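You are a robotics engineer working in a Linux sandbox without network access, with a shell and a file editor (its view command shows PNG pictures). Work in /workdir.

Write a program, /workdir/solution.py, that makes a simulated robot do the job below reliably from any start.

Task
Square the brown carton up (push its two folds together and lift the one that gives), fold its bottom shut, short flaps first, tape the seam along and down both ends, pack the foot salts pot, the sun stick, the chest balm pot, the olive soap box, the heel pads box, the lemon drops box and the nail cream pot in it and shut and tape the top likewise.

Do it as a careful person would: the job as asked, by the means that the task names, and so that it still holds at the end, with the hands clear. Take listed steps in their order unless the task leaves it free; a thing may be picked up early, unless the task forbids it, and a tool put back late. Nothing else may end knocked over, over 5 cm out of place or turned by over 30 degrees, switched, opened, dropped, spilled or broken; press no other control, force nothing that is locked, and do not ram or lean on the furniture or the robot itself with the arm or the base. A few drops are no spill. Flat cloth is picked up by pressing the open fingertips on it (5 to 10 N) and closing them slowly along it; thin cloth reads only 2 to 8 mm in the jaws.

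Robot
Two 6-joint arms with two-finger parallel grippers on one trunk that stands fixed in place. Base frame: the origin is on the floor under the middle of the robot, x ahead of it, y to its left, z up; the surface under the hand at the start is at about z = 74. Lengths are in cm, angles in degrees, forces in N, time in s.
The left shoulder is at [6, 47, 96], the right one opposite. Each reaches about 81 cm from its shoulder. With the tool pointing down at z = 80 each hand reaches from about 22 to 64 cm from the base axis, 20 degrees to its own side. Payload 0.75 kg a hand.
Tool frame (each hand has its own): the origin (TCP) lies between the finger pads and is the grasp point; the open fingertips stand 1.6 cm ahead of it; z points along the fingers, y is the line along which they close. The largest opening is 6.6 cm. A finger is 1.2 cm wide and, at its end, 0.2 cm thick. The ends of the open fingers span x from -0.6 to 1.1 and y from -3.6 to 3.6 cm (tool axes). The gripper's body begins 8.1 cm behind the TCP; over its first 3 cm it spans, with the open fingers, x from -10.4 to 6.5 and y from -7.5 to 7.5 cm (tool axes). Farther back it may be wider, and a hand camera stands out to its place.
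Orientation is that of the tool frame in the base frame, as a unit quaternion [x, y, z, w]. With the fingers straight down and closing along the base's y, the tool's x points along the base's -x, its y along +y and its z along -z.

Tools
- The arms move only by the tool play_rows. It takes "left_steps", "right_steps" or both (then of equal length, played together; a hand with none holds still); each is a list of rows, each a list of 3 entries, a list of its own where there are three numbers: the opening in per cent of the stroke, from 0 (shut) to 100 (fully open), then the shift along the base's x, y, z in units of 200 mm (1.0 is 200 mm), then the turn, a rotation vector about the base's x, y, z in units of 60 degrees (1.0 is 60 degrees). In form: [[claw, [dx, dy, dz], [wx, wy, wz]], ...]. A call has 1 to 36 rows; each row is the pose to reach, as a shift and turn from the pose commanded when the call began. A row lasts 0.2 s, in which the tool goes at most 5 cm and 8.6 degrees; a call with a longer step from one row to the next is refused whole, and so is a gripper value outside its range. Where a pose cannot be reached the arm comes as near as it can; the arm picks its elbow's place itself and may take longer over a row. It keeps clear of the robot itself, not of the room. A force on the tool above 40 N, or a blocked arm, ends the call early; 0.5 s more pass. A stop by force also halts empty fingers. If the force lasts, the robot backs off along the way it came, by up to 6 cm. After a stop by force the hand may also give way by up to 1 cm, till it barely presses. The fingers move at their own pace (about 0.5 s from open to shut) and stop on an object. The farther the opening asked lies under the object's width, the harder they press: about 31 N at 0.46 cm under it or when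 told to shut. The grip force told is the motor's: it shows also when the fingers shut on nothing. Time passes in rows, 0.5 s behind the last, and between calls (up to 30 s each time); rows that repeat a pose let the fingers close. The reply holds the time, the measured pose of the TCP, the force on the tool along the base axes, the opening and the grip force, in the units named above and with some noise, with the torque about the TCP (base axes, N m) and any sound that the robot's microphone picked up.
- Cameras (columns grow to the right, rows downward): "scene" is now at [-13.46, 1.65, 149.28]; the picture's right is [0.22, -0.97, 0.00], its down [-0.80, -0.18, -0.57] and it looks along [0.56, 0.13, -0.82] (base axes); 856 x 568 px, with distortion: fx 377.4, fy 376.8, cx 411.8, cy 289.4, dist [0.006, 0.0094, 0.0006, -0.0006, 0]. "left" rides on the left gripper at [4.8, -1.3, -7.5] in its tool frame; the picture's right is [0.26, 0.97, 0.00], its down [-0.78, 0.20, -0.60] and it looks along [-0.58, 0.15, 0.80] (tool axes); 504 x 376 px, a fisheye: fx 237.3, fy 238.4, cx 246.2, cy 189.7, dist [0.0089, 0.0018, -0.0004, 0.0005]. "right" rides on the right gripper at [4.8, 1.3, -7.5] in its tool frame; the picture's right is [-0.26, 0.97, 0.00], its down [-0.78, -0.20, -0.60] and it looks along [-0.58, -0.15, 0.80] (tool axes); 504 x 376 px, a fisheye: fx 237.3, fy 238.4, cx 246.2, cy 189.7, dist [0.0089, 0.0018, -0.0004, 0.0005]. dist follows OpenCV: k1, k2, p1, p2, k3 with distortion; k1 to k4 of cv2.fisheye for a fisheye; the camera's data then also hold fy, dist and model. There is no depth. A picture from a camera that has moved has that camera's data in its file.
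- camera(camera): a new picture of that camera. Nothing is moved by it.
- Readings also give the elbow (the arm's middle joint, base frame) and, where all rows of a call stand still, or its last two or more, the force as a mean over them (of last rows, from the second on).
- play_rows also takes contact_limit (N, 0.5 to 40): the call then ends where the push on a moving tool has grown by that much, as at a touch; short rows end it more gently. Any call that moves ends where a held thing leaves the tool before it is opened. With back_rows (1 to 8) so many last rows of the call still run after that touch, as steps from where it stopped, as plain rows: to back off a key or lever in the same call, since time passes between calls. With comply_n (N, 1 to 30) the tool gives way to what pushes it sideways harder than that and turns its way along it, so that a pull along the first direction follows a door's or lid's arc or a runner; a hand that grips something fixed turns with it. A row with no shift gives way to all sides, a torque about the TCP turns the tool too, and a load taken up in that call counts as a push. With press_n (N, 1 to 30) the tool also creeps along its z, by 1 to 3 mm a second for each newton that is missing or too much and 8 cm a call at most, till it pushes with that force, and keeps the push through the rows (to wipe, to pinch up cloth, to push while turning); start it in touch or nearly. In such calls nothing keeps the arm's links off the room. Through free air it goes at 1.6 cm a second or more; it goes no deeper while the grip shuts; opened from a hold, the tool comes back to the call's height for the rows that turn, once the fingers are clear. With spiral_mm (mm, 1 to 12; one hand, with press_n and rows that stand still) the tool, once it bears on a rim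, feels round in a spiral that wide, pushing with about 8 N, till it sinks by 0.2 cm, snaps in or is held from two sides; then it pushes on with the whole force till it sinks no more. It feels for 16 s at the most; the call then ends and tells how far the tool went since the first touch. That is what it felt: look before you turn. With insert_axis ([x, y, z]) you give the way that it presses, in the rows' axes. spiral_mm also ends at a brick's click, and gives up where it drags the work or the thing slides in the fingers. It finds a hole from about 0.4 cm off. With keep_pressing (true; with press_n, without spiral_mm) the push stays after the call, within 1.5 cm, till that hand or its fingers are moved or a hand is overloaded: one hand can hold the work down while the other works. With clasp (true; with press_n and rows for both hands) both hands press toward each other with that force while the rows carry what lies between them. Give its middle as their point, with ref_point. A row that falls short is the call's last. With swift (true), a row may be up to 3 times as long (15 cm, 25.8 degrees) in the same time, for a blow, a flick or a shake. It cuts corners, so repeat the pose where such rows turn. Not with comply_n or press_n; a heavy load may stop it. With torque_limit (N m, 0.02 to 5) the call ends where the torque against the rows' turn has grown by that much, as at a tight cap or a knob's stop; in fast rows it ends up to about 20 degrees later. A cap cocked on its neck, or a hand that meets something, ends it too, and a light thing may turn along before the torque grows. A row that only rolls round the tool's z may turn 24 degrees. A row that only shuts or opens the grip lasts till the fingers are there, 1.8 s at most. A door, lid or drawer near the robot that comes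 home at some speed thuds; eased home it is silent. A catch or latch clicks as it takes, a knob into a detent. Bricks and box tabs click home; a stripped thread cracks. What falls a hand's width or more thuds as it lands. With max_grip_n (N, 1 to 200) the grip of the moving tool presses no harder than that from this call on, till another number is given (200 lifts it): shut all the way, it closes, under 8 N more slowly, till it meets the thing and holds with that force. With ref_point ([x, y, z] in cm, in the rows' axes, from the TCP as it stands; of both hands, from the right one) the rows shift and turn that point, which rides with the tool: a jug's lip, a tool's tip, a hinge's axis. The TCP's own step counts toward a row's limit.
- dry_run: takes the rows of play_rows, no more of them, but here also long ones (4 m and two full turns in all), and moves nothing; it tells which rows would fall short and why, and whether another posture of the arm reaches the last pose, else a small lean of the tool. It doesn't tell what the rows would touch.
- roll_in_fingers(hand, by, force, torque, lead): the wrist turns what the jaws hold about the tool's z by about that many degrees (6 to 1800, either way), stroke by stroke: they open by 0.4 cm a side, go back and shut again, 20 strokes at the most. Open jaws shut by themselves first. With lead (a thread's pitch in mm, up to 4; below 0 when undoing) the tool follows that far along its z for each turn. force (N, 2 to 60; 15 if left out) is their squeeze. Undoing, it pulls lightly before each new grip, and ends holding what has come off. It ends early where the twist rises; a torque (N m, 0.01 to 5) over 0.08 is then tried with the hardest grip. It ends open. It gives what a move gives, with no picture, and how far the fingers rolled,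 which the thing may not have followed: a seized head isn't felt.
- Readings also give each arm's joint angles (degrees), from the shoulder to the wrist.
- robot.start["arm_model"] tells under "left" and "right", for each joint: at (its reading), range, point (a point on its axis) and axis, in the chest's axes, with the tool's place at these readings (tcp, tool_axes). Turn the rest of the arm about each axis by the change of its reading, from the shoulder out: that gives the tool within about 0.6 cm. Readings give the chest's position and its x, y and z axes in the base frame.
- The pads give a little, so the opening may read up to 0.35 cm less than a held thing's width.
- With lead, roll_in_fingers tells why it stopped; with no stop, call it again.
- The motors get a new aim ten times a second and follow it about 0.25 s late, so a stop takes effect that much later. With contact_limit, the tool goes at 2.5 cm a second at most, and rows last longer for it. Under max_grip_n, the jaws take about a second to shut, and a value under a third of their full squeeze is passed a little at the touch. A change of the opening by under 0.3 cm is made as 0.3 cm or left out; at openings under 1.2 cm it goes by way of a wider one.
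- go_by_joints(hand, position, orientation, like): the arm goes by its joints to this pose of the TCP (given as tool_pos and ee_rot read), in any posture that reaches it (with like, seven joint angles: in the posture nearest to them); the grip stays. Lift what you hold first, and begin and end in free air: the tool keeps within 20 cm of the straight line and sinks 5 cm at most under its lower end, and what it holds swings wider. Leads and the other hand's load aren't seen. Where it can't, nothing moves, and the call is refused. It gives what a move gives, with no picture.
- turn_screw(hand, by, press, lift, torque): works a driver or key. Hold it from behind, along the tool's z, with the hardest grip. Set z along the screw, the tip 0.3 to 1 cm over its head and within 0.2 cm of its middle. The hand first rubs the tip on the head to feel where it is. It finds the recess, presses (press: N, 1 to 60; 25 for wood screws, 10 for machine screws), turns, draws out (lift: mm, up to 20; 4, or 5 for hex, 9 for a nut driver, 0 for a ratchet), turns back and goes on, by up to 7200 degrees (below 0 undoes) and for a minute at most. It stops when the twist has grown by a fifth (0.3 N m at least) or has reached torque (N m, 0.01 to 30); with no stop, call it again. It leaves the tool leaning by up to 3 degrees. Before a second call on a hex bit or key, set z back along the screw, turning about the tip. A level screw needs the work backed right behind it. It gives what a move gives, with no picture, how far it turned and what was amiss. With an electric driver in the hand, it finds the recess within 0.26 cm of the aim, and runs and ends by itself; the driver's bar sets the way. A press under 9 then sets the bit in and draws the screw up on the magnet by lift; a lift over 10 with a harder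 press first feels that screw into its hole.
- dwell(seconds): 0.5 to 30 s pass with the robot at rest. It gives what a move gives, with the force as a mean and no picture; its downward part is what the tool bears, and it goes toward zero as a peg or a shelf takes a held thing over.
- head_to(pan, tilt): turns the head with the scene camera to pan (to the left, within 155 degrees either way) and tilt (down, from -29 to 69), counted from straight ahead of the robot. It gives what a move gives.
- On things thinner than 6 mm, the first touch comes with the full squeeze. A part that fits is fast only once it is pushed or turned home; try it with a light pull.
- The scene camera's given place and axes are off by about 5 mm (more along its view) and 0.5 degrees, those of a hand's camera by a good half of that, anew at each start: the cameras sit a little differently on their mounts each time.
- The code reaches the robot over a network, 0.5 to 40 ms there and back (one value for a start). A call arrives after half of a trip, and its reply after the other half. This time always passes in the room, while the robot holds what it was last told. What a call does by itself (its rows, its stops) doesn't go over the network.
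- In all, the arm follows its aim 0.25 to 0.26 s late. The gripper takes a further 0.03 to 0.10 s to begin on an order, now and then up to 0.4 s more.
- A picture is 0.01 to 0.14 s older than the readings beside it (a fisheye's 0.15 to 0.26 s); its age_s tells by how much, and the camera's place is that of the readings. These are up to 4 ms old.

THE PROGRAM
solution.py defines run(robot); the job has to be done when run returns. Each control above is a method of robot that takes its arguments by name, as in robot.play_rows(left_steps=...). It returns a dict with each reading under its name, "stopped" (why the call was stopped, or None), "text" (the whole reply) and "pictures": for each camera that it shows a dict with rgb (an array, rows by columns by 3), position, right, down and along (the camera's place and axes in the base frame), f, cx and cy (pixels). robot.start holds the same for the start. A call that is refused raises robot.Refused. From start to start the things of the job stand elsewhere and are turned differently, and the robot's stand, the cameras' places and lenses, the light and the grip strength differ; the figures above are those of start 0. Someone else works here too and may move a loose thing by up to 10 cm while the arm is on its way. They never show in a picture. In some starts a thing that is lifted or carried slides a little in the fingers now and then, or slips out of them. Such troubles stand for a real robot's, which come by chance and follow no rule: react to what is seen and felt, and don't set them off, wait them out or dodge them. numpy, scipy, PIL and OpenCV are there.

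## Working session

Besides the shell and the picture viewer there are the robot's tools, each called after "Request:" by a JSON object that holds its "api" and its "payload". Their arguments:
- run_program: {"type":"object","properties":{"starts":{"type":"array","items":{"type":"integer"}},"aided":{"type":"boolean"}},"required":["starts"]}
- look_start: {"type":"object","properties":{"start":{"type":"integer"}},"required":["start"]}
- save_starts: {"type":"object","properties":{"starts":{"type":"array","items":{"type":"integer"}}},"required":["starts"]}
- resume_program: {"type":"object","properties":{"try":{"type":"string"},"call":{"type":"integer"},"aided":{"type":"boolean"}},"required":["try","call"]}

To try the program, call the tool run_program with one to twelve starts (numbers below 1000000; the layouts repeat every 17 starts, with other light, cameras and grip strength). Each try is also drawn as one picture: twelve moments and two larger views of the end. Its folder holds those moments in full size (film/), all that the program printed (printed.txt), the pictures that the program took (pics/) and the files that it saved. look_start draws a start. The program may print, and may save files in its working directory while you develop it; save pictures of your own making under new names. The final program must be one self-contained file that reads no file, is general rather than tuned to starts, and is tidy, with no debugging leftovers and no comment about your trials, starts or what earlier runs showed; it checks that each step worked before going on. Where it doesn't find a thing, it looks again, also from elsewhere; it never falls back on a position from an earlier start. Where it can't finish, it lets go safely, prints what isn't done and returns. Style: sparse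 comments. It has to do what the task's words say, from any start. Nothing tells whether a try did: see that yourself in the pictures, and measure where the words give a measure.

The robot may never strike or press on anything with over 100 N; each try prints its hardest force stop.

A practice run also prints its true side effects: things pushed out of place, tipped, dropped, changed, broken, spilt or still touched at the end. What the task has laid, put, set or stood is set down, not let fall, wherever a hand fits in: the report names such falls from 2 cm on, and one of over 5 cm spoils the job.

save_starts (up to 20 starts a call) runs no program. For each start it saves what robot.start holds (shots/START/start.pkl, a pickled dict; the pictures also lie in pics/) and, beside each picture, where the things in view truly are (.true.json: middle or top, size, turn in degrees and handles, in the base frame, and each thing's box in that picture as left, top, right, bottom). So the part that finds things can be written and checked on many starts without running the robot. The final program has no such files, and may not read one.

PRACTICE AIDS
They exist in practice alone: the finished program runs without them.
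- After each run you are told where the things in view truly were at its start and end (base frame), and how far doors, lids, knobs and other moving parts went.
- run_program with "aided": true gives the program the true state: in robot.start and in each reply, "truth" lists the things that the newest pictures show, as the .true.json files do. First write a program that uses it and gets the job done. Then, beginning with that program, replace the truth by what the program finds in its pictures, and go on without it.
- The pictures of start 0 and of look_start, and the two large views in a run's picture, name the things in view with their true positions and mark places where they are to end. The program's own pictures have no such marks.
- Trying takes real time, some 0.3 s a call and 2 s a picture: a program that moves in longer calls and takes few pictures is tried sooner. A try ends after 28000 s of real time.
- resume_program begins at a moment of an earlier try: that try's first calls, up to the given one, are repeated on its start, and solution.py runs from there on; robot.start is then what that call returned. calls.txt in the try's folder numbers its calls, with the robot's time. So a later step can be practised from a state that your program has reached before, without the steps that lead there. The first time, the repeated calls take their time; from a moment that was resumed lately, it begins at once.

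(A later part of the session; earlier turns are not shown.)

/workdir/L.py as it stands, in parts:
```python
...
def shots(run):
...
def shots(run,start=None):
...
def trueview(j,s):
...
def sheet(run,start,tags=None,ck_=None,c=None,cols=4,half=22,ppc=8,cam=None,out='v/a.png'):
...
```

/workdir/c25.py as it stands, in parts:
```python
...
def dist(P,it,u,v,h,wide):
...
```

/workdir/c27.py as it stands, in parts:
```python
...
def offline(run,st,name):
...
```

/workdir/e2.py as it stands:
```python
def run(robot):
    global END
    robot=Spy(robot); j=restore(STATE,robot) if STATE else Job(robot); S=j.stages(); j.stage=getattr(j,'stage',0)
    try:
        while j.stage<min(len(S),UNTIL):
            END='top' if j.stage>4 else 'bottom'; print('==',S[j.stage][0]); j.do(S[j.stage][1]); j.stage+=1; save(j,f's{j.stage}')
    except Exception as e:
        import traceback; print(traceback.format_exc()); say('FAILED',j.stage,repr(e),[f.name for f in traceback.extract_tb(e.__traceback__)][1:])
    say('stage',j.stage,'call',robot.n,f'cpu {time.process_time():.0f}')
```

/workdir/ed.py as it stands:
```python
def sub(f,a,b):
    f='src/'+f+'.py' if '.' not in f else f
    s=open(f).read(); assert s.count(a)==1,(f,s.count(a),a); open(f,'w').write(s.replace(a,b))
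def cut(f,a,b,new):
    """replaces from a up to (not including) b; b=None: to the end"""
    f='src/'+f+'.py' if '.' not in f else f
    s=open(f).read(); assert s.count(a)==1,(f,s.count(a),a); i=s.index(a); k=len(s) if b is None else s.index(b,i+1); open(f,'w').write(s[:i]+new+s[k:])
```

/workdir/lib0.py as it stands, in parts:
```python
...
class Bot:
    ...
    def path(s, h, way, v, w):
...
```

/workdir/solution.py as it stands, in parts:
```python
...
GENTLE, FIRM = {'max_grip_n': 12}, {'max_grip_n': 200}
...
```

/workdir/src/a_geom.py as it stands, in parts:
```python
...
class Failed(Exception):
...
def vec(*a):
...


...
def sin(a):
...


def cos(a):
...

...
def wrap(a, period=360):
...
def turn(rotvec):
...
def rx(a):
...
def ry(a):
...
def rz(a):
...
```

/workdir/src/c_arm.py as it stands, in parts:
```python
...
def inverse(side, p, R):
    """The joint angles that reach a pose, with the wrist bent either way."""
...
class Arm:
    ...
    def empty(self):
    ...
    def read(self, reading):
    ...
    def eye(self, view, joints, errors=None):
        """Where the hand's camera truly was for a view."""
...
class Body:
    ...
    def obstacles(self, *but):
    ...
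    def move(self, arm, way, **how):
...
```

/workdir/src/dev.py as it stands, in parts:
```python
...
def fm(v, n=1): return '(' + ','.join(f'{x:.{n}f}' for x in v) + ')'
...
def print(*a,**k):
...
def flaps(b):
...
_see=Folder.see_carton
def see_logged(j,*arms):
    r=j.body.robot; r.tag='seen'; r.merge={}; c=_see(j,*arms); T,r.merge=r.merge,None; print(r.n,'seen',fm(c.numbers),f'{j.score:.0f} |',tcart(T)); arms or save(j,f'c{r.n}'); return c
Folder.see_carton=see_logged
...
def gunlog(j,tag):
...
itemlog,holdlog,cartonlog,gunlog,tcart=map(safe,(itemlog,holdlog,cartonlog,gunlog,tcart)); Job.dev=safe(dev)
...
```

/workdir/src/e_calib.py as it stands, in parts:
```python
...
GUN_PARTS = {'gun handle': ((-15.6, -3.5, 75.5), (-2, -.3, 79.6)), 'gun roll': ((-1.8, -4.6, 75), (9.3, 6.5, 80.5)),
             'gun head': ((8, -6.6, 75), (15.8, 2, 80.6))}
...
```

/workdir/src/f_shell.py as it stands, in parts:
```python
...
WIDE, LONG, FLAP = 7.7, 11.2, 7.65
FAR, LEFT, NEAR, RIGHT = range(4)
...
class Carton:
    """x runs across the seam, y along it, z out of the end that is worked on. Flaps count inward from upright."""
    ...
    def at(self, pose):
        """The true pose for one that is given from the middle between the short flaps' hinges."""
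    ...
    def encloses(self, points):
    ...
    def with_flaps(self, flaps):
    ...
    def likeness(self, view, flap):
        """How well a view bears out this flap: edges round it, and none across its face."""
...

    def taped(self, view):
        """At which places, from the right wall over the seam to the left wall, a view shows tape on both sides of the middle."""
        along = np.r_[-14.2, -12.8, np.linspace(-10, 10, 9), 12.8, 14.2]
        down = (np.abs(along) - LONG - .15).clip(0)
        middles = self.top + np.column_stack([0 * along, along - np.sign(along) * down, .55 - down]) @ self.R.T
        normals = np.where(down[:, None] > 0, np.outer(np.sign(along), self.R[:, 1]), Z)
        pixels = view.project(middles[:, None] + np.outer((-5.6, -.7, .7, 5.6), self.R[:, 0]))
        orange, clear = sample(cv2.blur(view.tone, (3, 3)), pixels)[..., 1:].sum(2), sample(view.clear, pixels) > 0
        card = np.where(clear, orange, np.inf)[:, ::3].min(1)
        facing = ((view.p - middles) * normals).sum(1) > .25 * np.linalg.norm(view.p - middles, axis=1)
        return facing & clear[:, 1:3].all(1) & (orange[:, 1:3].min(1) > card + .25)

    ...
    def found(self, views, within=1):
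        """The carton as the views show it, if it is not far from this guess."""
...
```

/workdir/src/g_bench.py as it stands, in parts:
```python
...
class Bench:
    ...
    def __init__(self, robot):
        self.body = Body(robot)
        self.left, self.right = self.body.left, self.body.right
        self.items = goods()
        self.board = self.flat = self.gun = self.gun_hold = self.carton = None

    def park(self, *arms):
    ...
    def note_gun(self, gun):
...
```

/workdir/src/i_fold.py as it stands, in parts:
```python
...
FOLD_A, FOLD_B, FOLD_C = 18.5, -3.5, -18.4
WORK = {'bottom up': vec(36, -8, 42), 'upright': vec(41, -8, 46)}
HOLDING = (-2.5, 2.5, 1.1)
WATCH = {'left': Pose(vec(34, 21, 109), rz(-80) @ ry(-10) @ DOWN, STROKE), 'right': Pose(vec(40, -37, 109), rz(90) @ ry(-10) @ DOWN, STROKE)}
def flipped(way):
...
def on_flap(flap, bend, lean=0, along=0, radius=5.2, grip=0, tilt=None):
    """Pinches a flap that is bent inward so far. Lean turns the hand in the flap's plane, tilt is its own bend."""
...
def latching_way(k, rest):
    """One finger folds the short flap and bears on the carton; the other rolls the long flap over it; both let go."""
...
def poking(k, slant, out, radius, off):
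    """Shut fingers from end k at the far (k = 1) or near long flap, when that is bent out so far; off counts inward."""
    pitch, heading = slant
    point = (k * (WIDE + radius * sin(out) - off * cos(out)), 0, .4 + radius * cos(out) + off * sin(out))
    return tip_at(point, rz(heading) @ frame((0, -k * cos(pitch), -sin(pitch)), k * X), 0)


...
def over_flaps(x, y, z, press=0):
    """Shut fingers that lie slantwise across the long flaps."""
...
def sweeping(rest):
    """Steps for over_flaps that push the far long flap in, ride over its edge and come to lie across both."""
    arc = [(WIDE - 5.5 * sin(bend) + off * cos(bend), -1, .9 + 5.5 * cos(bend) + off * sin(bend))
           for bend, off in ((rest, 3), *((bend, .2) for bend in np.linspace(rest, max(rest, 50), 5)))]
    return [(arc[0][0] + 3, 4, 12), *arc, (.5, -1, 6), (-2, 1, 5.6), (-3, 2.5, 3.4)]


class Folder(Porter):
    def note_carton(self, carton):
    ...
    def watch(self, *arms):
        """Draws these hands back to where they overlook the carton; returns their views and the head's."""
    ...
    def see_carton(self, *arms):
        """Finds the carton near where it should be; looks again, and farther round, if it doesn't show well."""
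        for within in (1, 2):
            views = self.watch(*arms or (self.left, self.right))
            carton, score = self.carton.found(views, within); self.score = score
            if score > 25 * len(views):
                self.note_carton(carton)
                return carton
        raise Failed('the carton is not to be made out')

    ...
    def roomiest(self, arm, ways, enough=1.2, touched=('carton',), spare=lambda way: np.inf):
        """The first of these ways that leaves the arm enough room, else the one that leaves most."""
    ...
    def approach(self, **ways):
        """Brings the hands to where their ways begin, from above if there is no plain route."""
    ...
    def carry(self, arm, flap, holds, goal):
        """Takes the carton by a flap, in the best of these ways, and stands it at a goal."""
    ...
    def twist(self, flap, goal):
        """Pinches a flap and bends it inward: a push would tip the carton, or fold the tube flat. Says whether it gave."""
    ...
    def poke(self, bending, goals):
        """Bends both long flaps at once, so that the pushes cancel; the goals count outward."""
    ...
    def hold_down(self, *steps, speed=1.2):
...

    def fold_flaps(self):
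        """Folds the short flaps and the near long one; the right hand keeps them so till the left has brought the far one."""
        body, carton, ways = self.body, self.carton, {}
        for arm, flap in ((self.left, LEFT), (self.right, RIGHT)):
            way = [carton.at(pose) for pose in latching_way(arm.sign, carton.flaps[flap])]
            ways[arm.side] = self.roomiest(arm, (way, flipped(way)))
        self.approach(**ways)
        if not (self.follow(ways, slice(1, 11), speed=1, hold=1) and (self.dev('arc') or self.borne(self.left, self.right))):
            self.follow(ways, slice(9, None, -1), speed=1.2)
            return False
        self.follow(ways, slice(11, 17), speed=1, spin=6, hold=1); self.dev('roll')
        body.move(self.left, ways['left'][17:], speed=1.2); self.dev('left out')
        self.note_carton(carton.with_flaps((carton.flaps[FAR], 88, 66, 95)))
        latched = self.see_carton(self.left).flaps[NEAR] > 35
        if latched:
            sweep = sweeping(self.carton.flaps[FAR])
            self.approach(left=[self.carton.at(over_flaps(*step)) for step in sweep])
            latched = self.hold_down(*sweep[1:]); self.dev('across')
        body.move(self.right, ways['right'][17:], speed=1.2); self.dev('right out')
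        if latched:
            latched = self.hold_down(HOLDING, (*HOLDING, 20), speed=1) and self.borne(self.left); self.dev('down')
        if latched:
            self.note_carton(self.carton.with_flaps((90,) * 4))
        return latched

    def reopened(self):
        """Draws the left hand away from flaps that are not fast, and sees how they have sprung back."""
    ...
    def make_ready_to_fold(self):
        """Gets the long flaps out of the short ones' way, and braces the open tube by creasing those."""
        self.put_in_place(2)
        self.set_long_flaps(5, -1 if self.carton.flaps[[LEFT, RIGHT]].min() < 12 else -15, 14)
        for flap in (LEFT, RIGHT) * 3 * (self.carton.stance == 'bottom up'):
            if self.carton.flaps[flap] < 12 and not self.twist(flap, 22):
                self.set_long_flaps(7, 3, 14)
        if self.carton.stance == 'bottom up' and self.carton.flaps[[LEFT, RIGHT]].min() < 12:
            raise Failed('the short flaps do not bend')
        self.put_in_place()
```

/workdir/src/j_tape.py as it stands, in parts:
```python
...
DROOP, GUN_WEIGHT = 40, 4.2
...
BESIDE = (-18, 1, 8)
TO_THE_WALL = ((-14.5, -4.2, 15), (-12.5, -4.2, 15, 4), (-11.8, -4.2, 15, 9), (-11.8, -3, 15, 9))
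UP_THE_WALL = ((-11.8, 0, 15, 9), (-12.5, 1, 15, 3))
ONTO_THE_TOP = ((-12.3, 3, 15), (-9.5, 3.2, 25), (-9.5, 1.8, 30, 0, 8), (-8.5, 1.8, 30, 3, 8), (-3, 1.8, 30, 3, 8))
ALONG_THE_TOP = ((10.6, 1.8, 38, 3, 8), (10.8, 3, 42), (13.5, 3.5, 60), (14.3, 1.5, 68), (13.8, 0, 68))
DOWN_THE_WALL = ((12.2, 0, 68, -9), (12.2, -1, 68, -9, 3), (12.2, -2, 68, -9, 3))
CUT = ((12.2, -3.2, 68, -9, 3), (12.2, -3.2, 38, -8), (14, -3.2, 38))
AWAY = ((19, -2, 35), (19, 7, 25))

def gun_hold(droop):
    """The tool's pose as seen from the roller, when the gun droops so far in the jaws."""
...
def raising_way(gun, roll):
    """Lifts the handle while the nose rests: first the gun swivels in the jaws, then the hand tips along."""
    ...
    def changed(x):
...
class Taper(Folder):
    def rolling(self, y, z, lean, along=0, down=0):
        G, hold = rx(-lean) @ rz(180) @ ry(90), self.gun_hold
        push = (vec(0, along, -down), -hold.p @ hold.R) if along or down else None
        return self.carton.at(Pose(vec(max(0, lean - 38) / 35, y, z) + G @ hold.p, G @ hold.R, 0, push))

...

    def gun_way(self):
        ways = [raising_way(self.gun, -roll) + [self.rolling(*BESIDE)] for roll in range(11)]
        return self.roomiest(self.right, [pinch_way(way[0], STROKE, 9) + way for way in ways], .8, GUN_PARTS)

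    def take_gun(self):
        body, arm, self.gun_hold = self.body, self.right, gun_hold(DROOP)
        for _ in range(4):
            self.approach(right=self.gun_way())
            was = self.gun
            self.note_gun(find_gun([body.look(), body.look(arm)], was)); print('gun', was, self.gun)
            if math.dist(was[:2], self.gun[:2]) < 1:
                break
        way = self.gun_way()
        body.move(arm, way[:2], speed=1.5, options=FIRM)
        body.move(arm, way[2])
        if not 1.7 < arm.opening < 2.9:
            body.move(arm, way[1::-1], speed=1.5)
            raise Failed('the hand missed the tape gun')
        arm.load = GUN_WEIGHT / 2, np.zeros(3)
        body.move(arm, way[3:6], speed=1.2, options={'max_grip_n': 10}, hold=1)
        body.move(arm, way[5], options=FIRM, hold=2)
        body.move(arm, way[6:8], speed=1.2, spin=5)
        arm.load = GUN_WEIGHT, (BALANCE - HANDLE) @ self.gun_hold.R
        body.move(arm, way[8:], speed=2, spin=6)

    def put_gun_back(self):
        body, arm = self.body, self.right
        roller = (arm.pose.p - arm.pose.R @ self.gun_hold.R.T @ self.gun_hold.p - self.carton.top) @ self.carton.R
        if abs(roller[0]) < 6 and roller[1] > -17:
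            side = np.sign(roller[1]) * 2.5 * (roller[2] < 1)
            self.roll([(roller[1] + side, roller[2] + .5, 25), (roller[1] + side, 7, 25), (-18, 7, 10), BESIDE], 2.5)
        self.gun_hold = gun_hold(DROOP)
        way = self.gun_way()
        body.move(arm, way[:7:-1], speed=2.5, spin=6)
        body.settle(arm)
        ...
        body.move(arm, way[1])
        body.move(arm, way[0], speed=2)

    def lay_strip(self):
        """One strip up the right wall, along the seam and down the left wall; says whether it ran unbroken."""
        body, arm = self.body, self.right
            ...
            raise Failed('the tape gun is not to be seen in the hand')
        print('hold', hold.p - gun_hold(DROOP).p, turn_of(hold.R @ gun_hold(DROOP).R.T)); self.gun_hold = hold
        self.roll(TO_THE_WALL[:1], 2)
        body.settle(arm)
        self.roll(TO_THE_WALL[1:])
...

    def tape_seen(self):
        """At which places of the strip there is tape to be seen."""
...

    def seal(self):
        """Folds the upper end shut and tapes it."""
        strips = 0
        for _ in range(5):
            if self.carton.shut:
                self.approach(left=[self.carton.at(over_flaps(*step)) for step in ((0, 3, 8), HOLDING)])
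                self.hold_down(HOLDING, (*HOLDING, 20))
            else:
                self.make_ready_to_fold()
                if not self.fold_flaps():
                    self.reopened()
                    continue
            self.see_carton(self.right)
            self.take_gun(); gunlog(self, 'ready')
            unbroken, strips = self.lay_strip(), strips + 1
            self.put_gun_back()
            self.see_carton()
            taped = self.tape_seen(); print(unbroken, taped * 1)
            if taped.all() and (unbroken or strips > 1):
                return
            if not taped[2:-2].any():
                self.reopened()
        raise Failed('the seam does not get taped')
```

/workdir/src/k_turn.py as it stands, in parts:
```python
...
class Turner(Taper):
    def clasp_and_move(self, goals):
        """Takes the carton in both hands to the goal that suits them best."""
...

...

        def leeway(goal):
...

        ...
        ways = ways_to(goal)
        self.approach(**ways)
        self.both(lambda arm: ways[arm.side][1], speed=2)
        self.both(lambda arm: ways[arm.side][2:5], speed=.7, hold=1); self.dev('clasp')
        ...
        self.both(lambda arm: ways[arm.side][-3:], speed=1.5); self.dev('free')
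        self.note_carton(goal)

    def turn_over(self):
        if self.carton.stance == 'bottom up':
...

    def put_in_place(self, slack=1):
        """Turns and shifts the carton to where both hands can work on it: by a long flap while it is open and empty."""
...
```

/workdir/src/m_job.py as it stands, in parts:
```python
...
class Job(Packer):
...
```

```bash
cd /workdir && grep -v '^ \|Traceback' runs/098_start0/log.txt | cut -c1-175 | head -48
```

```text
== standing it up
307 seen (37.9,-9.8,41.8,15.0,3.0,3.2,1.9,-1.3) 142 | a=75 bb=3 fb=1 lb=0 rb=-2 C[30.5, -13.4, 87.5] y-48.0 t90
== folding and taping its bottom
315 in l(-0.1,0.0,1.0)o0.0 r(0.3,-0.1,0.6)o0.0 a=75 bb=3 fb=-2 lb=0 rb=-2 C[30.5, -13.3, 87.5] y-48.0 t90
317 bent l(-2.3,-1.5,1.3)o0.0 r(0.3,0.2,0.7)o0.0 a=100 bb=-14 fb=-17 lb=0 rb=-2 C[30.0, -14.7, 87.5] y-67.0 t90
325 seen (36.8,-7.6,19.7,9.8,-2.1,10.6,-3.8,-6.4) 110 | a=93 bb=-2 fb=-4 lb=0 rb=-2 C[29.7, -12.3, 87.5] y-70.0 t90
332 pinch l(0.0,-0.0,-0.6)o6.6 r(-0.1,0.1,-0.2)o0.2 a=90 bb=-2 fb=-4 lb=18 rb=-1 C[28.9, -10.2, 87.7] y-70.0 t90
334 begun l(0.0,-0.0,-0.6)o6.6 r(-0.2,0.2,-0.1)o0.2 a=90 bb=-2 fb=-4 lb=33 rb=-1 C[29.1, -10.6, 87.6] y-70.0 t90
336 twist l(0.0,-0.0,-0.6)o6.6 r(-0.1,0.1,-0.1)o0.2 a=90 bb=-2 fb=-4 lb=44 rb=-1 C[29.1, -10.7, 87.6] y-70.0 t90
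343 seen (37.1,-8.3,20.3,2.5,-2.0,23.1,-3.1,-1.8) 135 | a=88 bb=-2 fb=-4 lb=20 rb=-1 C[29.2, -10.8, 87.5] y-70.0 t90
349 pinch l(-0.0,0.0,-0.5)o6.6 r(0.2,0.1,0.1)o0.2 a=88 bb=-2 fb=-4 lb=20 rb=6 C[29.3, -11.5, 87.6] y-68.0 t90
351 begun l(-0.0,0.0,-0.5)o6.6 r(0.1,0.0,0.3)o0.2 a=89 bb=-2 fb=-4 lb=20 rb=20 C[29.0, -11.2, 87.7] y-68.0 t90
353 twist l(-0.0,0.0,-0.4)o6.6 r(-0.1,0.1,0.6)o0.2 a=89 bb=-2 fb=-4 lb=20 rb=53 C[28.9, -11.0, 87.7] y-69.0 t90
360 seen (36.8,-8.2,21.5,2.4,-1.7,23.4,-3.3,26.0) 126 | a=87 bb=-2 fb=-4 lb=20 rb=25 C[28.9, -10.9, 87.5] y-68.0 t90
366 pinch l(-0.0,0.0,-0.3)o6.6 r(-0.2,-0.0,-0.1)o0.2 a=85 bb=-2 fb=-4 lb=20 rb=25 C[28.9, -10.9, 87.5] y-68.0 t90
368 carried l(-0.0,0.0,-0.3)o6.6 r(0.0,-0.1,-0.1)o0.2 a=85 bb=-2 fb=-5 lb=20 rb=25 C[29.3, -13.3, 88.4] y-48.0 t92
376 seen (36.3,-8.4,41.6,5.7,-1.6,23.6,-2.2,26.0) 125 | a=84 bb=-2 fb=-3 lb=20 rb=25 C[29.5, -13.1, 87.5] y-48.0 t90
386 arc l(0.6,-0.0,0.7)o6.6 r(-0.7,0.8,0.3)o6.6 a=87 fb=-4 ft=-3 lb=112 rb=112 C[30.1, -13.8, 87.5] y-46.0 t90
388 roll l(0.4,0.2,0.1)o4.0 r(-1.6,1.6,-0.0)o4.1 a=90 bb=-2 fb=55 lb=100 rb=98 C[30.1, -13.7, 87.5] y-51.0 t90
390 left out l(0.1,0.0,-0.1)o6.6 r(-1.1,1.0,-0.0)o4.2 a=90 bb=-2 fb=56 lb=87 rb=100 C[30.5, -13.9, 87.8] y-52.0 t90
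396 seen (37.2,-9.2,38.0,-0.3,-2.2,77.9,47.7,96.0) 75 | a=90 bb=-2 fb=56 lb=87 rb=100 C[30.5, -14.0, 87.8] y-52.0 t90
402 across l(0.9,0.2,1.5)o0.0 r(-1.4,1.1,-0.1)o4.1 a=90 bb=58 fb=56 lb=88 rb=98 C[30.0, -14.2, 87.5] y-50.0 t90
404 right out l(0.3,0.0,1.4)o0.0 r(-0.1,-0.1,0.1)o6.5 a=91 bb=59 fb=32 lb=88 rb=87 C[30.5, -14.7, 87.6] y-48.0 t90
406 down l(-0.6,0.0,-0.4)o0.0 r(-0.1,-0.1,0.1)o6.5 a=91 bb=90 fb=32 lb=90 rb=90 C[30.5, -13.8, 87.5] y-50.0 t90
410 seen (37.0,-8.8,39.9,-0.9,90.0,90.0,90.0,90.0) 79 | a=91 bb=90 fb=32 lb=90 rb=90 C[30.5, -13.8, 87.5] y-50.0 t90
gun [ 43.98 -42.64  -0.81] [ 43.92 -42.62  -1.79]
423 ready read(-0.1,-18.0,0.7) true(-1.5,-18.4,-0.8) lean7 side-4 droop36 box(-0.4,0.4) bb=90 fb=32 lb=90
hold [-1.18 -0.02 -0.4 ] [-0.    3.4  -0.36]
427 (-14.5, -4.2, 15) read(-0.1,-14.4,-3.9) true(0.4,-14.6,-4.7) lean14 side1 droop38 box(-0.4,0.4) bb=90 fb=32 lb=90
431 (-11.8, -3, 15, 9) read(0.2,-9.8,-3.3) true(0.5,-12.6,-4.0) lean18 side-0 droop37 box(-0.5,0.5) bb=90 fb=32 lb=90
433 (-12.5, 1, 15, 3) read(-0.0,-11.5,0.9) true(0.5,-12.6,-0.0) lean15 side1 droop37 box(-0.5,0.5) bb=90 fb=32 lb=90
435 (-3, 1.8, 30, 3, 8) read(-0.1,-2.2,1.8) true(0.3,-4.6,1.7) lean35 side1 droop37 box(-0.4,0.4) bb=90 fb=32 lb=90
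Once more: the right arm does not reach [ 20.  13. 108.].
438 (-18, 1, 8) read(0.1,-18.0,1.2) true(0.6,-18.1,0.2) lean7 side1 droop37 box(-0.5,0.5) bb=90 fb=32 lb=90
458 seen (37.2,-8.9,40.5,-0.1,90.0,90.0,90.0,90.0) 105 | a=90 bb=51 fb=32 lb=87 rb=87 C[30.8, -14.0, 87.5] y-49.0 t90
465 seen (37.3,-8.9,40.6,0.2,90.0,90.0,90.0,90.0) 81 | a=90 bb=90 fb=32 lb=90 rb=90 C[30.8, -13.9, 87.6] y-50.0 t90
gun [ 43.92 -42.62  -1.79] [ 44.85 -42.71  -2.11]
478 ready read(-0.0,-17.8,0.6) true(-1.6,-18.1,-0.8) lean7 side-4 droop36 box(-0.5,0.5) bb=90 fb=32 lb=90
hold [-1.26 -0.06 -0.49] [-0.    3.21  0.34]
483 (-14.5, -4.2, 15) read(0.1,-14.6,-3.7) true(0.2,-14.7,-3.8) lean15 side-0 droop36 box(-0.5,0.5) bb=90 fb=32 lb=90
487 (-11.8, -3, 15, 9) read(0.1,-9.8,-3.6) true(0.3,-12.8,-3.6) lean19 side-0 droop37 box(-0.5,0.5) bb=90 fb=32 lb=90
489 (-12.5, 1, 15, 3) read(-0.2,-11.4,0.7) true(0.4,-12.6,0.4) lean15 side1 droop38 box(-0.5,0.5) bb=90 fb=32 lb=90
491 (-3, 1.8, 30, 3, 8) read(-0.2,-2.0,1.5) true(0.3,-3.9,1.8) lean33 side1 droop38 box(-0.5,0.6) bb=90 fb=32 lb=90
Once more: the right arm does not reach [ 20.  13. 108.].
494 (-18, 1, 8) read(-0.1,-18.0,0.9) true(1.0,-18.4,-0.3) lean8 side3 droop39 box(-0.5,0.6) bb=90 bt=1 fb=32 
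514 seen (36.4,-8.5,41.2,-1.9,90.0,90.0,90.0,90.0) 99 | a=92 bb=53 fb=32 lb=89 rb=88 C[30.2, -13.8, 87.5] y-49.0 t90
521 seen (36.6,-8.3,42.1,-0.4,90.0,90.0,90.0,90.0) 79 | a=91 bb=90 fb=32 lb=90 rb=90 C[30.3, -13.5, 87.6] y-48.0 t90
gun [ 44.85 -42.71  -2.11] [ 45.8  -42.88  -2.07]
```

```bash
cd /workdir && cat > c37.py <<'E'
from c27 import *
sheet(98,0,[317,386,388,390,402,404,406,423],c=(37,-8,92),half=18,ppc=10,cam='scene')
j=offline(98,0,'c465'); a=j.right; print(a.offset)
j.gun_hold=gun_hold(DROOP); j.gun_hold=j.gun_hold._replace(p=j.gun_hold.p+(-1.2,0,-.4),R=turn((0,3.4,0))@j.gun_hold.R)
j.carton=Carton('bottom up',36,-8,42,0,(90,)*4)
for s in (BESIDE,)+TO_THE_WALL[:1]+ONTO_THE_TOP[-1:]+ALONG_THE_TOP+DOWN_THE_WALL[::2]+CUT+AWAY:
    P=j.rolling(*s); w=P.p-20*P.R[:,2]-vec(6,-47,96)
    print(s[:3],fm(P.p),f'{np.linalg.norm(w):.1f}',*[fm(wrap(q-a.offset),0) for q in inverse('right',P.p,P.R)])
E
OMP_NUM_THREADS=1 python c37.py
```

```text
Traceback (most recent call last):
  File "/workdir/c37.py", line 3, in <module>
    j=offline(98,0,'c465'); a=j.right; print(a.offset)
  File "/workdir/c27.py", line 3, in offline
    j=ck(run,st,name); f=Fake({h:a.joints for h,a in j.body.arms.items()}); j.body.robot=f; j.dev=lambda *a:None; return j
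  File "/workdir/L.py", line 57, in ck
    return unflatten(pickle.load(open(f'/workdir/runs/{run:03d}_start{start}/ck_{name}.pkl','rb'))[1],{})
                                 ~~~~^^^^^^^^^^^^^^^^^^^^^^^^^^^^^^^^^^^^^^^^^^^^^^^^^^^^^^^^^^^^
FileNotFoundError: [Errno 2] No such file or directory: '/workdir/runs/098_start0/ck_c465.pkl'
```

View /workdir/v/a.png

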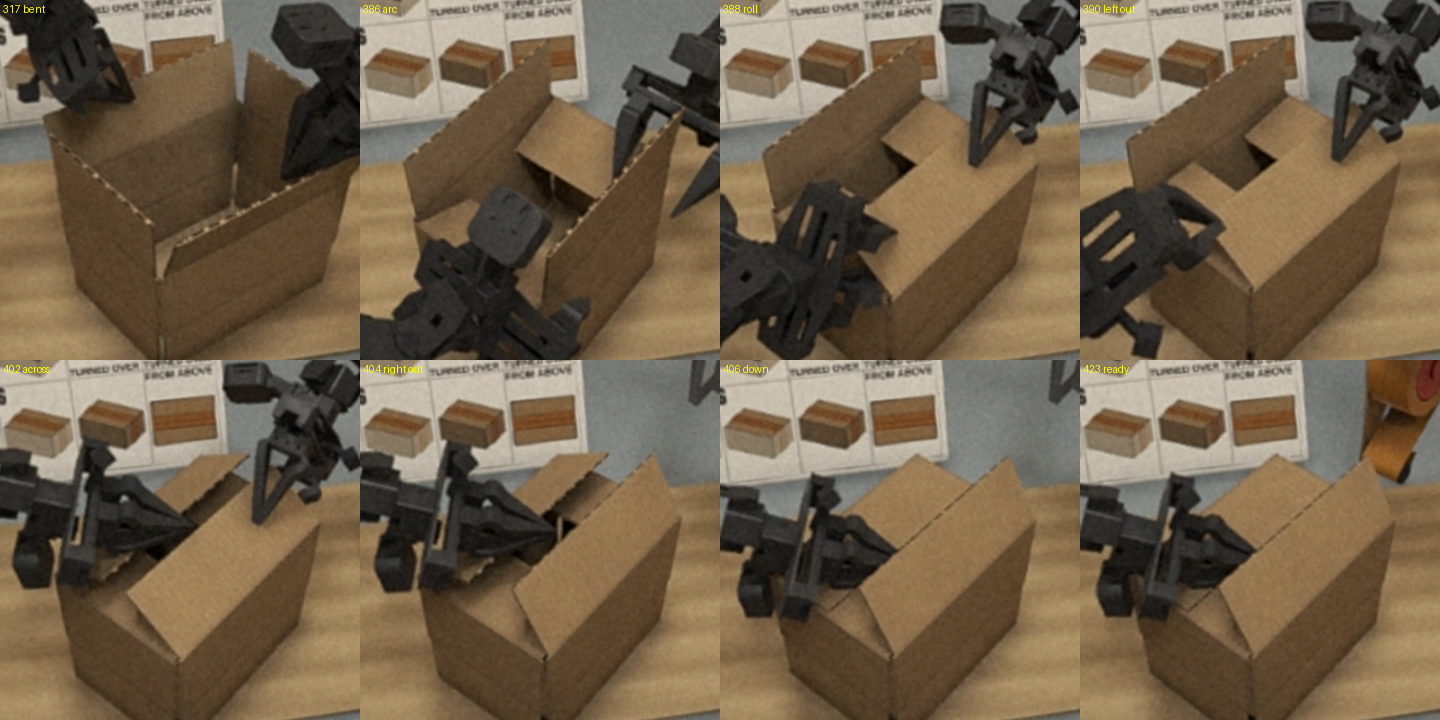

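```bash
cd /workdir && sed -i "/^sheet/d; s/c465/c458/" c37.py && OMP_NUM_THREADS=1 python c37.py; cat > c38.py <<'E'
from c27 import *
for run,st,name,calls in ((98,0,'c458',[(409,410),(454,455,456,457,458),(464,465)]),):
    j=offline(run,st,name); S=shots(run,st)
    for cs in calls:
        V=[trueview(j,s) for s in S if s[0] in cs]
        for f in (NEAR,FAR):
            print(cs,len(V),f,fm([sum(j.carton.with_flaps(np.where(np.arange(4)==f,a,90)).likeness(v,f) for v in V) for a in range(16,92,4)],0))
E
OMP_NUM_THREADS=1 python c38.py; grep -l 'seen.*90.0,90.0,90.0' runs/0[6-9]*/log.txt runs/0[6-9]*/printed.txt
```

```text
[-0.39 -0.16 -0.44  1.63 -1.27  2.71]
(-18, 1, 8) (48.6,-21.4,112.8) 44.2 (29,-4,98,10,35,-26) (29,-4,98,-170,-32,154)
(-14.5, -4.2, 15) (44.7,-17.1,107.5) 40.0 (41,-4,109,-23,24,4) (41,-4,109,157,-22,-176)
(-3, 1.8, 30) (33.7,-4.8,112.4) 46.2 (72,4,92,-57,55,34) (72,4,92,123,-52,-146)
(10.6, 1.8, 38) (22.9,7.1,111.2) 54.7 (90,27,63,-62,76,34) (90,27,63,118,-74,-146)
(10.8, 3, 42) (22.1,8.2,111.7) 56.1 (92,31,56,-64,80,29) (92,31,56,116,-78,-151)
(13.5, 3.5, 60) (17.6,13.9,108.2) 61.1
(14.3, 1.5, 68) (16.2,15.9,104.0) 62.3
(13.8, 0, 68) (16.5,15.5,102.5) 61.6
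(12.2, 0, 68) (17.6,14.3,102.5) 60.3 (98,63,23,-79,92,11) (98,63,23,101,-90,-169)
(12.2, -2, 68) (17.6,14.3,100.5) 59.9 (98,62,28,-79,91,15) (98,62,28,101,-89,-165)
(12.2, -3.2, 68) (17.6,14.3,99.3) 59.8 (98,62,30,-79,91,17) (98,62,30,101,-88,-163)
(12.2, -3.2, 38) (21.9,8.3,106.2) 53.7 (92,30,67,-64,74,41) (92,30,67,116,-71,-139)
(14, -3.2, 38) (20.7,9.6,106.2) 55.0 (93,34,61,-64,76,40) (93,34,61,116,-74,-140)
(19, -2, 35) (17.9,12.7,107.9) 58.4 (95,42,43,-61,82,34) (95,42,43,119,-80,-146)
(19, 7, 25) (20.1,10.3,118.1) 60.1 (92,39,26,-52,88,23) (92,39,26,128,-85,-157)
(409, 410) 2 2 (-3,-3,-1,2,4,2,-1,-3,-3,-4,-3,-5,-6,-6,-7,-7,-6,-5,-2)
(409, 410) 2 0 (-5,-4,-2,-1,0,-1,-2,-3,-3,-1,-3,-3,-2,-1,-3,-5,-5,-4,-2)
(454, 455, 456, 457, 458) 3 2 (-6,-7,-6,-0,5,1,-3,-4,-4,-4,-5,-8,-8,-7,-8,-10,-9,-9,-8)
(454, 455, 456, 457, 458) 3 0 (-11,-9,-8,-7,-2,-4,-4,-2,2,8,3,-2,-4,-4,-5,-6,-10,-9,-8)
(464, 465) 2 2 (-2,-2,-1,2,4,3,0,-3,-4,-5,-6,-6,-7,-8,-7,-7,-5,-4,-2)
(464, 465) 2 0 (-6,-5,-4,-3,-0,-2,-2,-2,-3,-0,-3,-3,-3,-2,-5,-5,-5,-3,-1)
runs/098_start0/log.txt
runs/094_start2/printed.txt
```

```bash
cd /workdir && cat > c39.py <<'E'
from c27 import *
import sys
from multiprocessing import Pool
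j=offline(98,0,'c458')
for a in (j.left,j.right): a.offset=np.zeros(6)
def best(arm,ways,but=('carton',)):
    B=j.body.obstacles(*but); m=-1
    for w in ways:
        m=max(m,j.leeway(arm,w,B,0))
        if m>1.5: break
    return m
def rate(a):
    stance,x,y,yaw=a; c=Carton(stance,x,y,yaw); j.note_carton(c); r={}
    for arm in (j.left,j.right):
        w=[c.at(p) for p in latching_way(arm.sign,22*(stance!='upright'))]; r['latch'+arm.side[0]]=best(arm,(w,flipped(w)))
    r['hold']=best(j.left,[[c.at(over_flaps(*s)) for s in sweeping(-5)+[HOLDING,(5.5,0,2.8),(5.5,0,.9),(7,1,4),(14,4,12)]]])
    h=gun_hold(DROOP); j.gun_hold=h._replace(p=h.p+(-1.2,0,-.4),R=turn((0,3.4,0))@h.R)
    W=[j.rolling(*s) for s in (BESIDE,)+TO_THE_WALL+UP_THE_WALL+ONTO_THE_TOP+ALONG_THE_TOP+DOWN_THE_WALL+CUT+AWAY]
    r['reach']=60.5-max(np.linalg.norm(P.p-20*P.R[:,2]-vec(6,-47,96)) for P in W)
    r['gun']=best(j.right,[W],('carton',)+tuple(GUN_PARTS))
    return r
if __name__=='__main__':
  stance=sys.argv[1]; xs,ys,yaws=eval(sys.argv[2])
  with Pool(2) as p:
    G=[(stance,x,y,yaw) for yaw in yaws for x in xs for y in ys]; R=dict(zip(G,p.map(rate,G)))
  for yaw in yaws:
    print('yaw',yaw,' y:',ys)
    for x in xs:
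        print(x,*[(lambda r:(lambda k:f'{k[-1] if k[:2]=="la" else k[0].upper()}{r[k]:4.1f}')(min(r,key=r.get)))(R[stance,x,y,yaw]) for y in ys],sep=' | ')
E
OMP_NUM_THREADS=1 python c39.py 'bottom up' '(32,34,36,38,40),(-16,-14,-12,-10,-8),(38,42,46,50)'; OMP_NUM_THREADS=1 python c39.py 'upright' '(39,41,43,45),(-14,-12,-10,-8,-6),(38,42,46,50)'
```

```text
yaw 38  y: (-16, -14, -12, -10, -8)
32 | r 2.4 | R 1.0 | G-1.0 | R-2.8 | R-4.7
34 | r 2.2 | R 1.4 | G-1.0 | R-2.5 | R-4.4
36 | r 2.0 | R 1.7 | G-1.0 | R-2.2 | R-4.2
38 | r 1.7 | R 1.9 | G-1.0 | R-2.0 | R-4.0
40 | H-1.0 | H 1.5 | R 0.1 | R-1.9 | R-3.8
yaw 42  y: (-16, -14, -12, -10, -8)
32 | r 1.9 | r 2.2 | R 1.3 | G-1.0 | R-2.5
34 | r 1.6 | r 1.9 | R 1.8 | G-1.0 | R-2.1
36 | r 1.3 | r 1.6 | r 1.9 | R 0.2 | R-1.8
38 | r 1.0 | r 1.3 | r 1.5 | R 0.4 | R-1.5
40 | r 0.6 | r 0.9 | r 1.1 | R 0.6 | R-1.3
yaw 46  y: (-16, -14, -12, -10, -8)
32 | r 1.4 | r 1.6 | r 1.9 | R 1.8 | G-1.0
34 | r 1.0 | r 1.3 | r 1.5 | r 1.8 | R 0.3
36 | r 0.7 | r 0.9 | r 1.2 | r 1.4 | R 0.7
38 | r-1.0 | r 0.5 | r 0.7 | r 0.9 | R 1.0
40 | r-1.0 | r-1.0 | r-1.0 | r-1.0 | r 0.5
yaw 50  y: (-16, -14, -12, -10, -8)
32 | r 0.8 | r 1.0 | r 1.2 | r 1.5 | r 1.7
34 | r-1.0 | r 0.6 | r 0.9 | r 1.1 | r 1.2
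36 | r-1.0 | r-1.0 | r-1.0 | r 0.6 | r 0.8
38 | r-1.0 | r-1.0 | r-1.0 | r-1.0 | r-1.0
40 | r-1.0 | r-1.0 | r-1.0 | r-1.0 | r-1.0
yaw 38  y: (-14, -12, -10, -8, -6)
39 | l 0.6 | l 0.6 | G-1.0 | R-2.9 | R-4.8
41 | H-1.0 | H 1.2 | G-1.0 | R-2.7 | R-4.7
43 | H-1.0 | H-1.0 | G-1.0 | R-2.7 | R-4.7
45 | H-1.0 | H-1.0 | H-1.0 | R-2.7 | R-4.7
yaw 42  y: (-14, -12, -10, -8, -6)
39 | l 0.0 | l 0.0 | l 0.0 | G-1.0 | R-2.3
41 | H 1.7 | l 1.8 | G 1.7 | G-1.0 | R-2.2
43 | H 0.6 | H 1.4 | G 1.8 | G-1.0 | R-2.1
45 | H-1.0 | H-1.0 | H 1.0 | G-1.0 | R-2.0
yaw 46  y: (-14, -12, -10, -8, -6)
39 | l-0.4 | l-0.4 | l-0.4 | l-0.4 | G-1.0
41 | r 1.1 | r 1.3 | l 1.3 | l 1.3 | R 0.5
43 | r-1.0 | r 0.6 | r 0.7 | r 0.8 | R 0.6
45 | r-1.0 | r-1.0 | r-1.0 | r-1.0 | r-1.0
yaw 50  y: (-14, -12, -10, -8, -6)
39 | l-0.8 | l-0.8 | l-0.8 | l-0.8 | l-0.8
41 | r-1.0 | r-1.0 | r-1.0 | r-1.0 | r-1.0
43 | r-1.0 | r-1.0 | r-1.0 | r-1.0 | r-1.0
45 | r-1.0 | r-1.0 | r-1.0 | r-1.0 | r-1.0
```

```bash
cd /workdir && ls runs/094_start2/ck*; grep -n 'seen\|(12.2\|(13.8\|(14,' runs/094_start2/printed.txt | cut -c1-170; cat > c38.py <<'E'
from c27 import *
import os
j=offline(94,2,os.path.basename(sorted(glob.glob('runs/094_start2/ck*'))[-1])[3:-4]); S=[s for s in shots(94,2) if s[1]=='seen']; G=[]
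for s in S:
    if s[2]=='scene': G.append([])
    G[-1].append(s)
for g in G:
    V=[trueview(j,s) for s in g]; c=j.carton.with_flaps((90,)*4).found(V)[0]
    for f in (NEAR,FAR):
        print(g[0][0],len(V),f,fm([sum(c.with_flaps(np.where(np.arange(4)==f,a,90)).likeness(v,f) for v in V) for a in range(16,92,4)],0))
E
OMP_NUM_THREADS=1 python c38.py
```

```text
runs/094_start2/ck_sealed2.pkl
4:749 seen (41.2,-7.1,46.5,0.0,-2.7,82.4,63.8,99.6) 69 | a=88 bt=61 ft=-0 lt=87 rb=90 rt=99 C[46.9, -1.7, 80.1] y-45.0 t90
8:763 seen (41.3,-7.5,46.8,0.0,90.0,90.0,90.0,90.0) 67 | a=88 bt=90 ft=90 lt=90 rb=90 rt=90 C[46.9, -1.8, 80.1] y-44.0 t90
15:791 (13.8, 0, 68) read(1.3,14.4,1.4) true(0.7,13.7,1.0) lean68 side2 droop38 box(0.3,-0.1) bt=90 ft=90 lt=90 rip rip rip rip
16:795 (12.2, -4, 68, -9, 3) read(0.5,12.3,-4.1) true(0.3,12.5,-5.6) lean66 side1 droop40 box(0.3,-0.1) bt=90 ft=90 lt=90 rip rip snap rip
17:797 (14, -4, 38) read(0.3,14.0,-4.4) true(-0.1,15.5,-5.8) lean34 side0 droop39 box(0.4,-0.2) bt=90 ft=90 lt=90 rip snap
20:814 seen (41.2,-7.2,46.8,0.0,90.0,90.0,90.0,90.0) 85 | a=88 bt=90 ft=90 lt=90 rb=90 rt=90 C[46.9, -1.8, 80.1] y-44.0 t90
748 2 2 (-4,-5,-5,-6,-6,-6,-2,-3,-0,-0,-1,-0,0,-2,-2,-3,-4,-5,-5)
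748 2 0 (-6,-8,-7,-5,-5,-5,-6,-8,-9,-9,-8,-9,-10,-10,-9,-8,-7,-7,-7)
762 2 2 (-7,-6,-6,-6,-5,-5,-5,-5,-5,-5,-5,-5,-5,-4,-3,-2,-1,-1,1)
762 2 0 (-3,-4,-3,-1,0,-3,-4,-5,-2,-2,-4,-3,-5,-5,-4,-4,-4,-3,-2)
768 2 2 (-3,-4,-3,-3,-3,-2,-2,-1,-3,-3,-3,-3,-2,-1,-1,-1,-0,1,2)
768 2 0 (-1,-3,-2,0,0,-2,-2,-2,-2,-2,-1,-1,-2,-1,-2,-1,-1,0,1)
812 3 2 (-8,-10,-12,-13,-14,-15,-13,-14,-15,-16,-16,-15,-13,-10,-11,-17,-18,-17,-16)
812 3 0 (-9,-9,-9,-6,-7,-9,-10,-12,-11,-10,-11,-11,-8,-11,-13,-12,-16,-15,-14)
815 3 2 (-3,-8,-9,-8,-7,-7,-10,-11,-12,-13,-14,-12,-12,-16,-15,-14,-16,-14,-14)
815 3 0 (-10,-7,-6,-5,-4,-7,-6,-5,-8,-10,-9,-8,-4,-7,-15,-15,-15,-13,-12)
```

```bash
cd /workdir && python - <<'E'
from ed import *
sub('i_fold',"WORK = {'bottom up': vec(36, -8, 42), 'upright': vec(41, -8, 46)}","WORK = {'bottom up': vec(35, -12.5, 44), 'upright': vec(42, -11.5, 44)}")
sub('i_fold',"*arc, (.5, -1, 6), (-2, 1, 5.6), (-3, 2.5, 3.4)]","*arc, (.5, -1, 6), (-2.5, 1.5, 5.9), (-4.7, 4.2, 4.8), (-4.7, 4.2, 3.2)]")
sub('i_fold',"HOLDING = (-2.5, 2.5, 1.1)","HOLDING = (-3, 3, 1.1)")
sub('i_fold',"""    point = (k * (WIDE + radius * sin(out) - off * cos(out)), 0, .4 + radius * cos(out) + off * sin(out))
""","""    along = -1.2 * np.clip(1 - out / 60, 0, 1) * (off > 0)
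    point = (k * (WIDE + radius * sin(out) - off * cos(out)), k * along, .4 + radius * cos(out) + off * sin(out))
""")
cut('i_fold','    def fold_flaps',"        self.approach(**ways)\n        if not (self.follow",'''    def latching_ways(self):
        ways = {}
        for arm, flap in ((self.left, LEFT), (self.right, RIGHT)):
            way = [self.carton.at(pose) for pose in latching_way(arm.sign, self.carton.flaps[flap])]
            ways[arm.side] = self.roomiest(arm, (way, flipped(way)))
        return ways

    def fold_flaps(self):
        """Folds the short flaps and the near long one; the right hand keeps them so till the left has brought the far one."""
        body, carton, ways = self.body, self.carton, self.latching_ways()
''')
sub('i_fold',"""            self.note_carton(self.carton.with_flaps((90,) * 4))
        return latched
""","""            self.note_carton(self.carton.with_flaps((90,) * 4))
        return latched
""")
sub('i_fold',"""        for within in (1, 2):
            views = self.watch(*arms or (self.left, self.right))
            carton, score = self.carton.found(views, within); self.score = score
            if score > 25 * len(views):
                self.note_carton(carton)
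                return carton
""","""        for within in (1, 2):
            views = self.watch(*arms or (self.left, self.right))
            carton, score = self.carton.found(views, within); self.score = score
            if score > 22 * len(views):
                self.note_carton(carton)
                return views
""")
sub('i_fold',"""        latched = self.see_carton(self.left).flaps[NEAR] > 35
""","""        self.see_carton(self.left)
        latched = self.carton.flaps[NEAR] > 35
""")
sub('i_fold',"self.put_in_place(2)","self.put_in_place(3)")
sub('f_shell',"    def taped(self, view):",'''    def gapes(self, views):
        """Whether the views show a long flap standing open."""
        best = [sum(self.changed((angle - self.flaps[flap]) * np.eye(8)[4 + flap]).likeness(view, flap) for view in views)
                for flap in (FAR, NEAR) for angle in range(16, 61, 3)]; print('gapes', max(best))
        return max(best) > 2.5

    def taped(self, view):''')
sub('dev',"c=_see(j,*arms); T,r.merge=r.merge,None; print(r.n,'seen',fm(c.numbers)","c=_see(j,*arms); T,r.merge=r.merge,None; print(r.n,'seen',fm(j.carton.numbers)")

sub('j_tape',"""    def rolling(self, y, z, lean, along=0, down=0):
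        G, hold = rx(-lean) @ rz(180) @ ry(90), self.gun_hold
""","""    def rolling(self, y, z, lean, along=0, down=0):
        lean = min(lean, self.steepest)
        G, hold = rx(-lean) @ rz(180) @ ry(90), self.gun_hold
""")
sub('j_tape',"""    def gun_way(self):
        ways = [raising_way(self.gun, -roll)""","""    def plan_strip(self):
        \"\"\"Settles how far the gun leans at the left wall, where the arm's reach ends.\"\"\"
        for self.steepest in (68, 64, 60, 56):
            way = [self.rolling(*step) for step in (BESIDE, *TO_THE_WALL, *ONTO_THE_TOP, *ALONG_THE_TOP, *DOWN_THE_WALL, *CUT, *AWAY)]
            if self.leeway(self.right, way, self.body.obstacles('carton', *GUN_PARTS), 0) > 1:
                return
        raise Failed('the seam is out of reach')

    def gun_way(self):
        ways = [raising_way(self.gun, -roll)""")
sub('j_tape',"AWAY = ((19, -2, 35), (19, 7, 25))","AWAY = ((18, -2, 35), (17, 7, 25))")
sub('j_tape',"""        self.gun_hold = gun_hold(DROOP)
        way = self.gun_way()
""","""        self.gun = self.gun_home + ((self.gun_hold.p - gun_hold(DROOP).p)[0], 0, 0)
        self.gun_hold = gun_hold(DROOP)
        way = self.gun_way()
""")
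sub('j_tape',"""        body.move(arm, way[0], speed=2)

""","""        body.move(arm, way[0], speed=2)
        self.note_gun(self.gun_home)

""")
sub('j_tape',"""        way = self.gun_way()
        body.move(arm, way[:2], speed=1.5, options=FIRM)
""","""        if self.gun_home is None or math.dist(self.gun_home[:2], self.gun[:2]) > 3:
            self.gun_home = self.gun
        way = self.gun_way()
        body.move(arm, way[:2], speed=1.5, options=FIRM)
""")
sub('j_tape',"""self.gun_hold = hold
""","""self.gun_hold = hold
        self.plan_strip(); print('steepest', self.steepest)
""")
s=open('src/j_tape.py').read(); i=s.index('    def seal')
open('src/j_tape.py','w').write(s[:i]+'''    def seal(self):
        """Folds the upper end shut and tapes it."""
        for tries_left in range(5, -1, -1):
            if self.carton.shut:
                taped = self.tape_seen(); print(self.strips, taped * 1)
                if taped.all() and (any(self.strips) or len(self.strips) > 1):
                    return
                if not taped[2:-2].any():
                    self.reopened()
            if not tries_left:
                raise Failed('the seam does not get taped')
            if self.carton.shut:
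                self.approach(left=[self.carton.at(over_flaps(*step)) for step in ((0, 3, 8), HOLDING)])
                self.hold_down(HOLDING, (*HOLDING, 20))
            else:
                self.make_ready_to_fold()
                if not self.fold_flaps():
                    self.reopened()
                    continue
            views = self.see_carton(self.right)
            if self.carton.gapes(views):
                self.reopened()
                continue
            self.take_gun(); gunlog(self, 'ready')
            self.strips.append(self.lay_strip())
            self.put_gun_back()
            self.see_carton()
''')
sub('g_bench',"self.board = self.flat = self.gun = self.gun_hold = self.carton = None","self.board = self.flat = self.gun = self.gun_home = self.gun_hold = self.carton = None\n        self.steepest, self.strips = 68, []")
s=open('src/k_turn.py').read(); i=s.index('    def put_in_place')
open('src/k_turn.py','w').write(s[:i].replace("        self.note_carton(goal)\n","        self.note_carton(goal)\n        self.strips = []\n")+'''    def is_workable(self):
        try:
            self.gun_hold = gun_hold(DROOP)
            self.latching_ways()
            self.plan_strip()
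        except Failed:
            return False
        return self.steepest > 60

    def put_in_place(self, slack=1):
        """Turns and shifts the carton to where both hands can work on it: by a long flap while it is open and empty."""
        for _ in range(3):
            carton = self.carton
            goal = Carton(carton.stance, *WORK[carton.stance], carton.skew, carton.flaps)
            off = max(math.dist(carton.place, goal.place) / 1.5, abs(carton.yaw - goal.yaw) / 2.5)
            loaded = any(carton.encloses(item.centre) for item in self.items)
            if off < slack or (loaded and off < 3 and self.is_workable()):
                return
            if abs(carton.flaps[NEAR]) < 35 and not loaded:
                holds = [on_flap(NEAR, carton.flaps[NEAR], lean, radius=3.3) for lean in (0, -25, 25)]
                self.carry(self.right, NEAR, [(hold, 0) for hold in holds + flipped(holds)], goal)
            else:
                self.clasp_and_move([goal])
            self.see_carton()
''')
s=open('e2.py').read()
s=s.replace("j.stage=getattr(j,'stage',0)","j.stage=getattr(j,'stage',0)\n    for k,v in vars(Job(robot)).items(): vars(j).setdefault(k,v)")
open('e2.py','w').write(s)
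E
cat > c40.py <<'E'
from c27 import *
j=offline(98,0,'c458'); j.see_carton=lambda *a:None; j.steepest=68; j.gun_home=None; j.strips=[]
for by in (-7,3):
  for it in j.items: pass
  for st in WORK:
    for d in ((0,0,0),(1,-1,-4),(-1.5,0,-2.5),(1.5,1,2.5),(0,2,-6)):
        c=Carton(st,*WORK[st]+d); j.note_carton(c); ok=j.is_workable(); r=[]
        for name,f in (('poke',lambda:j.poke(bending_out,(46,46))),('in',lambda:j.poke(bending_in,(5,5))),('twL',lambda:j.twist(LEFT,22)),('twR',lambda:j.twist(RIGHT,22)),('turn',lambda:j.turn_over())):
            if st=='upright' and name[0]=='t' or st!='upright' and name=='in': continue
            j.note_carton(c.with_flaps((-46,0,-46,0)) if name=='in' else c.with_flaps((90,)*4) if name=='turn' else c)
            try: j.park(j.left,j.right); f()
            except Failed as e: r.append(name+': '+str(e))
        print(st,d,ok,j.steepest,r)
  break
E
OMP_NUM_THREADS=1 python c40.py
```

```text
bottom up (0, 0, 0) True 68 []
bottom up (1, -1, -4) True 68 ['poke: the left arm finds no way to [ 31.  41. 108.]', 'twL: the left arm finds no way to [ 31.  41. 108.]', 'twR: the left arm finds no way to [ 31.  41. 108.]']
bottom up (-1.5, 0, -2.5) True 68 ['poke: the left arm finds no way to [ 31.  41. 108.]', 'twL: the left arm finds no way to [ 31.  41. 108.]', 'twR: the left arm finds no way to [ 31.  41. 108.]']
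bottom up (1.5, 1, 2.5) True 68 ['poke: the left arm finds no way to [ 31.  41. 108.]', 'twL: the left arm finds no way to [ 31.  41. 108.]', 'twR: the left arm finds no way to [ 31.  41. 108.]']
bottom up (0, 2, -6) False 56 ['poke: the left arm finds no way to [ 31.  41. 108.]', 'twL: the left arm finds no way to [ 31.  41. 108.]', 'twR: the left arm finds no way to [ 31.  41. 108.]']
upright (0, 0, 0) True 68 []
upright (1, -1, -4) True 68 ['poke: the left arm has no room at the carton', 'in: the left arm has no room at the carton']
upright (-1.5, 0, -2.5) True 68 []
upright (1.5, 1, 2.5) False 68 []
upright (0, 2, -6) False 56 []
```

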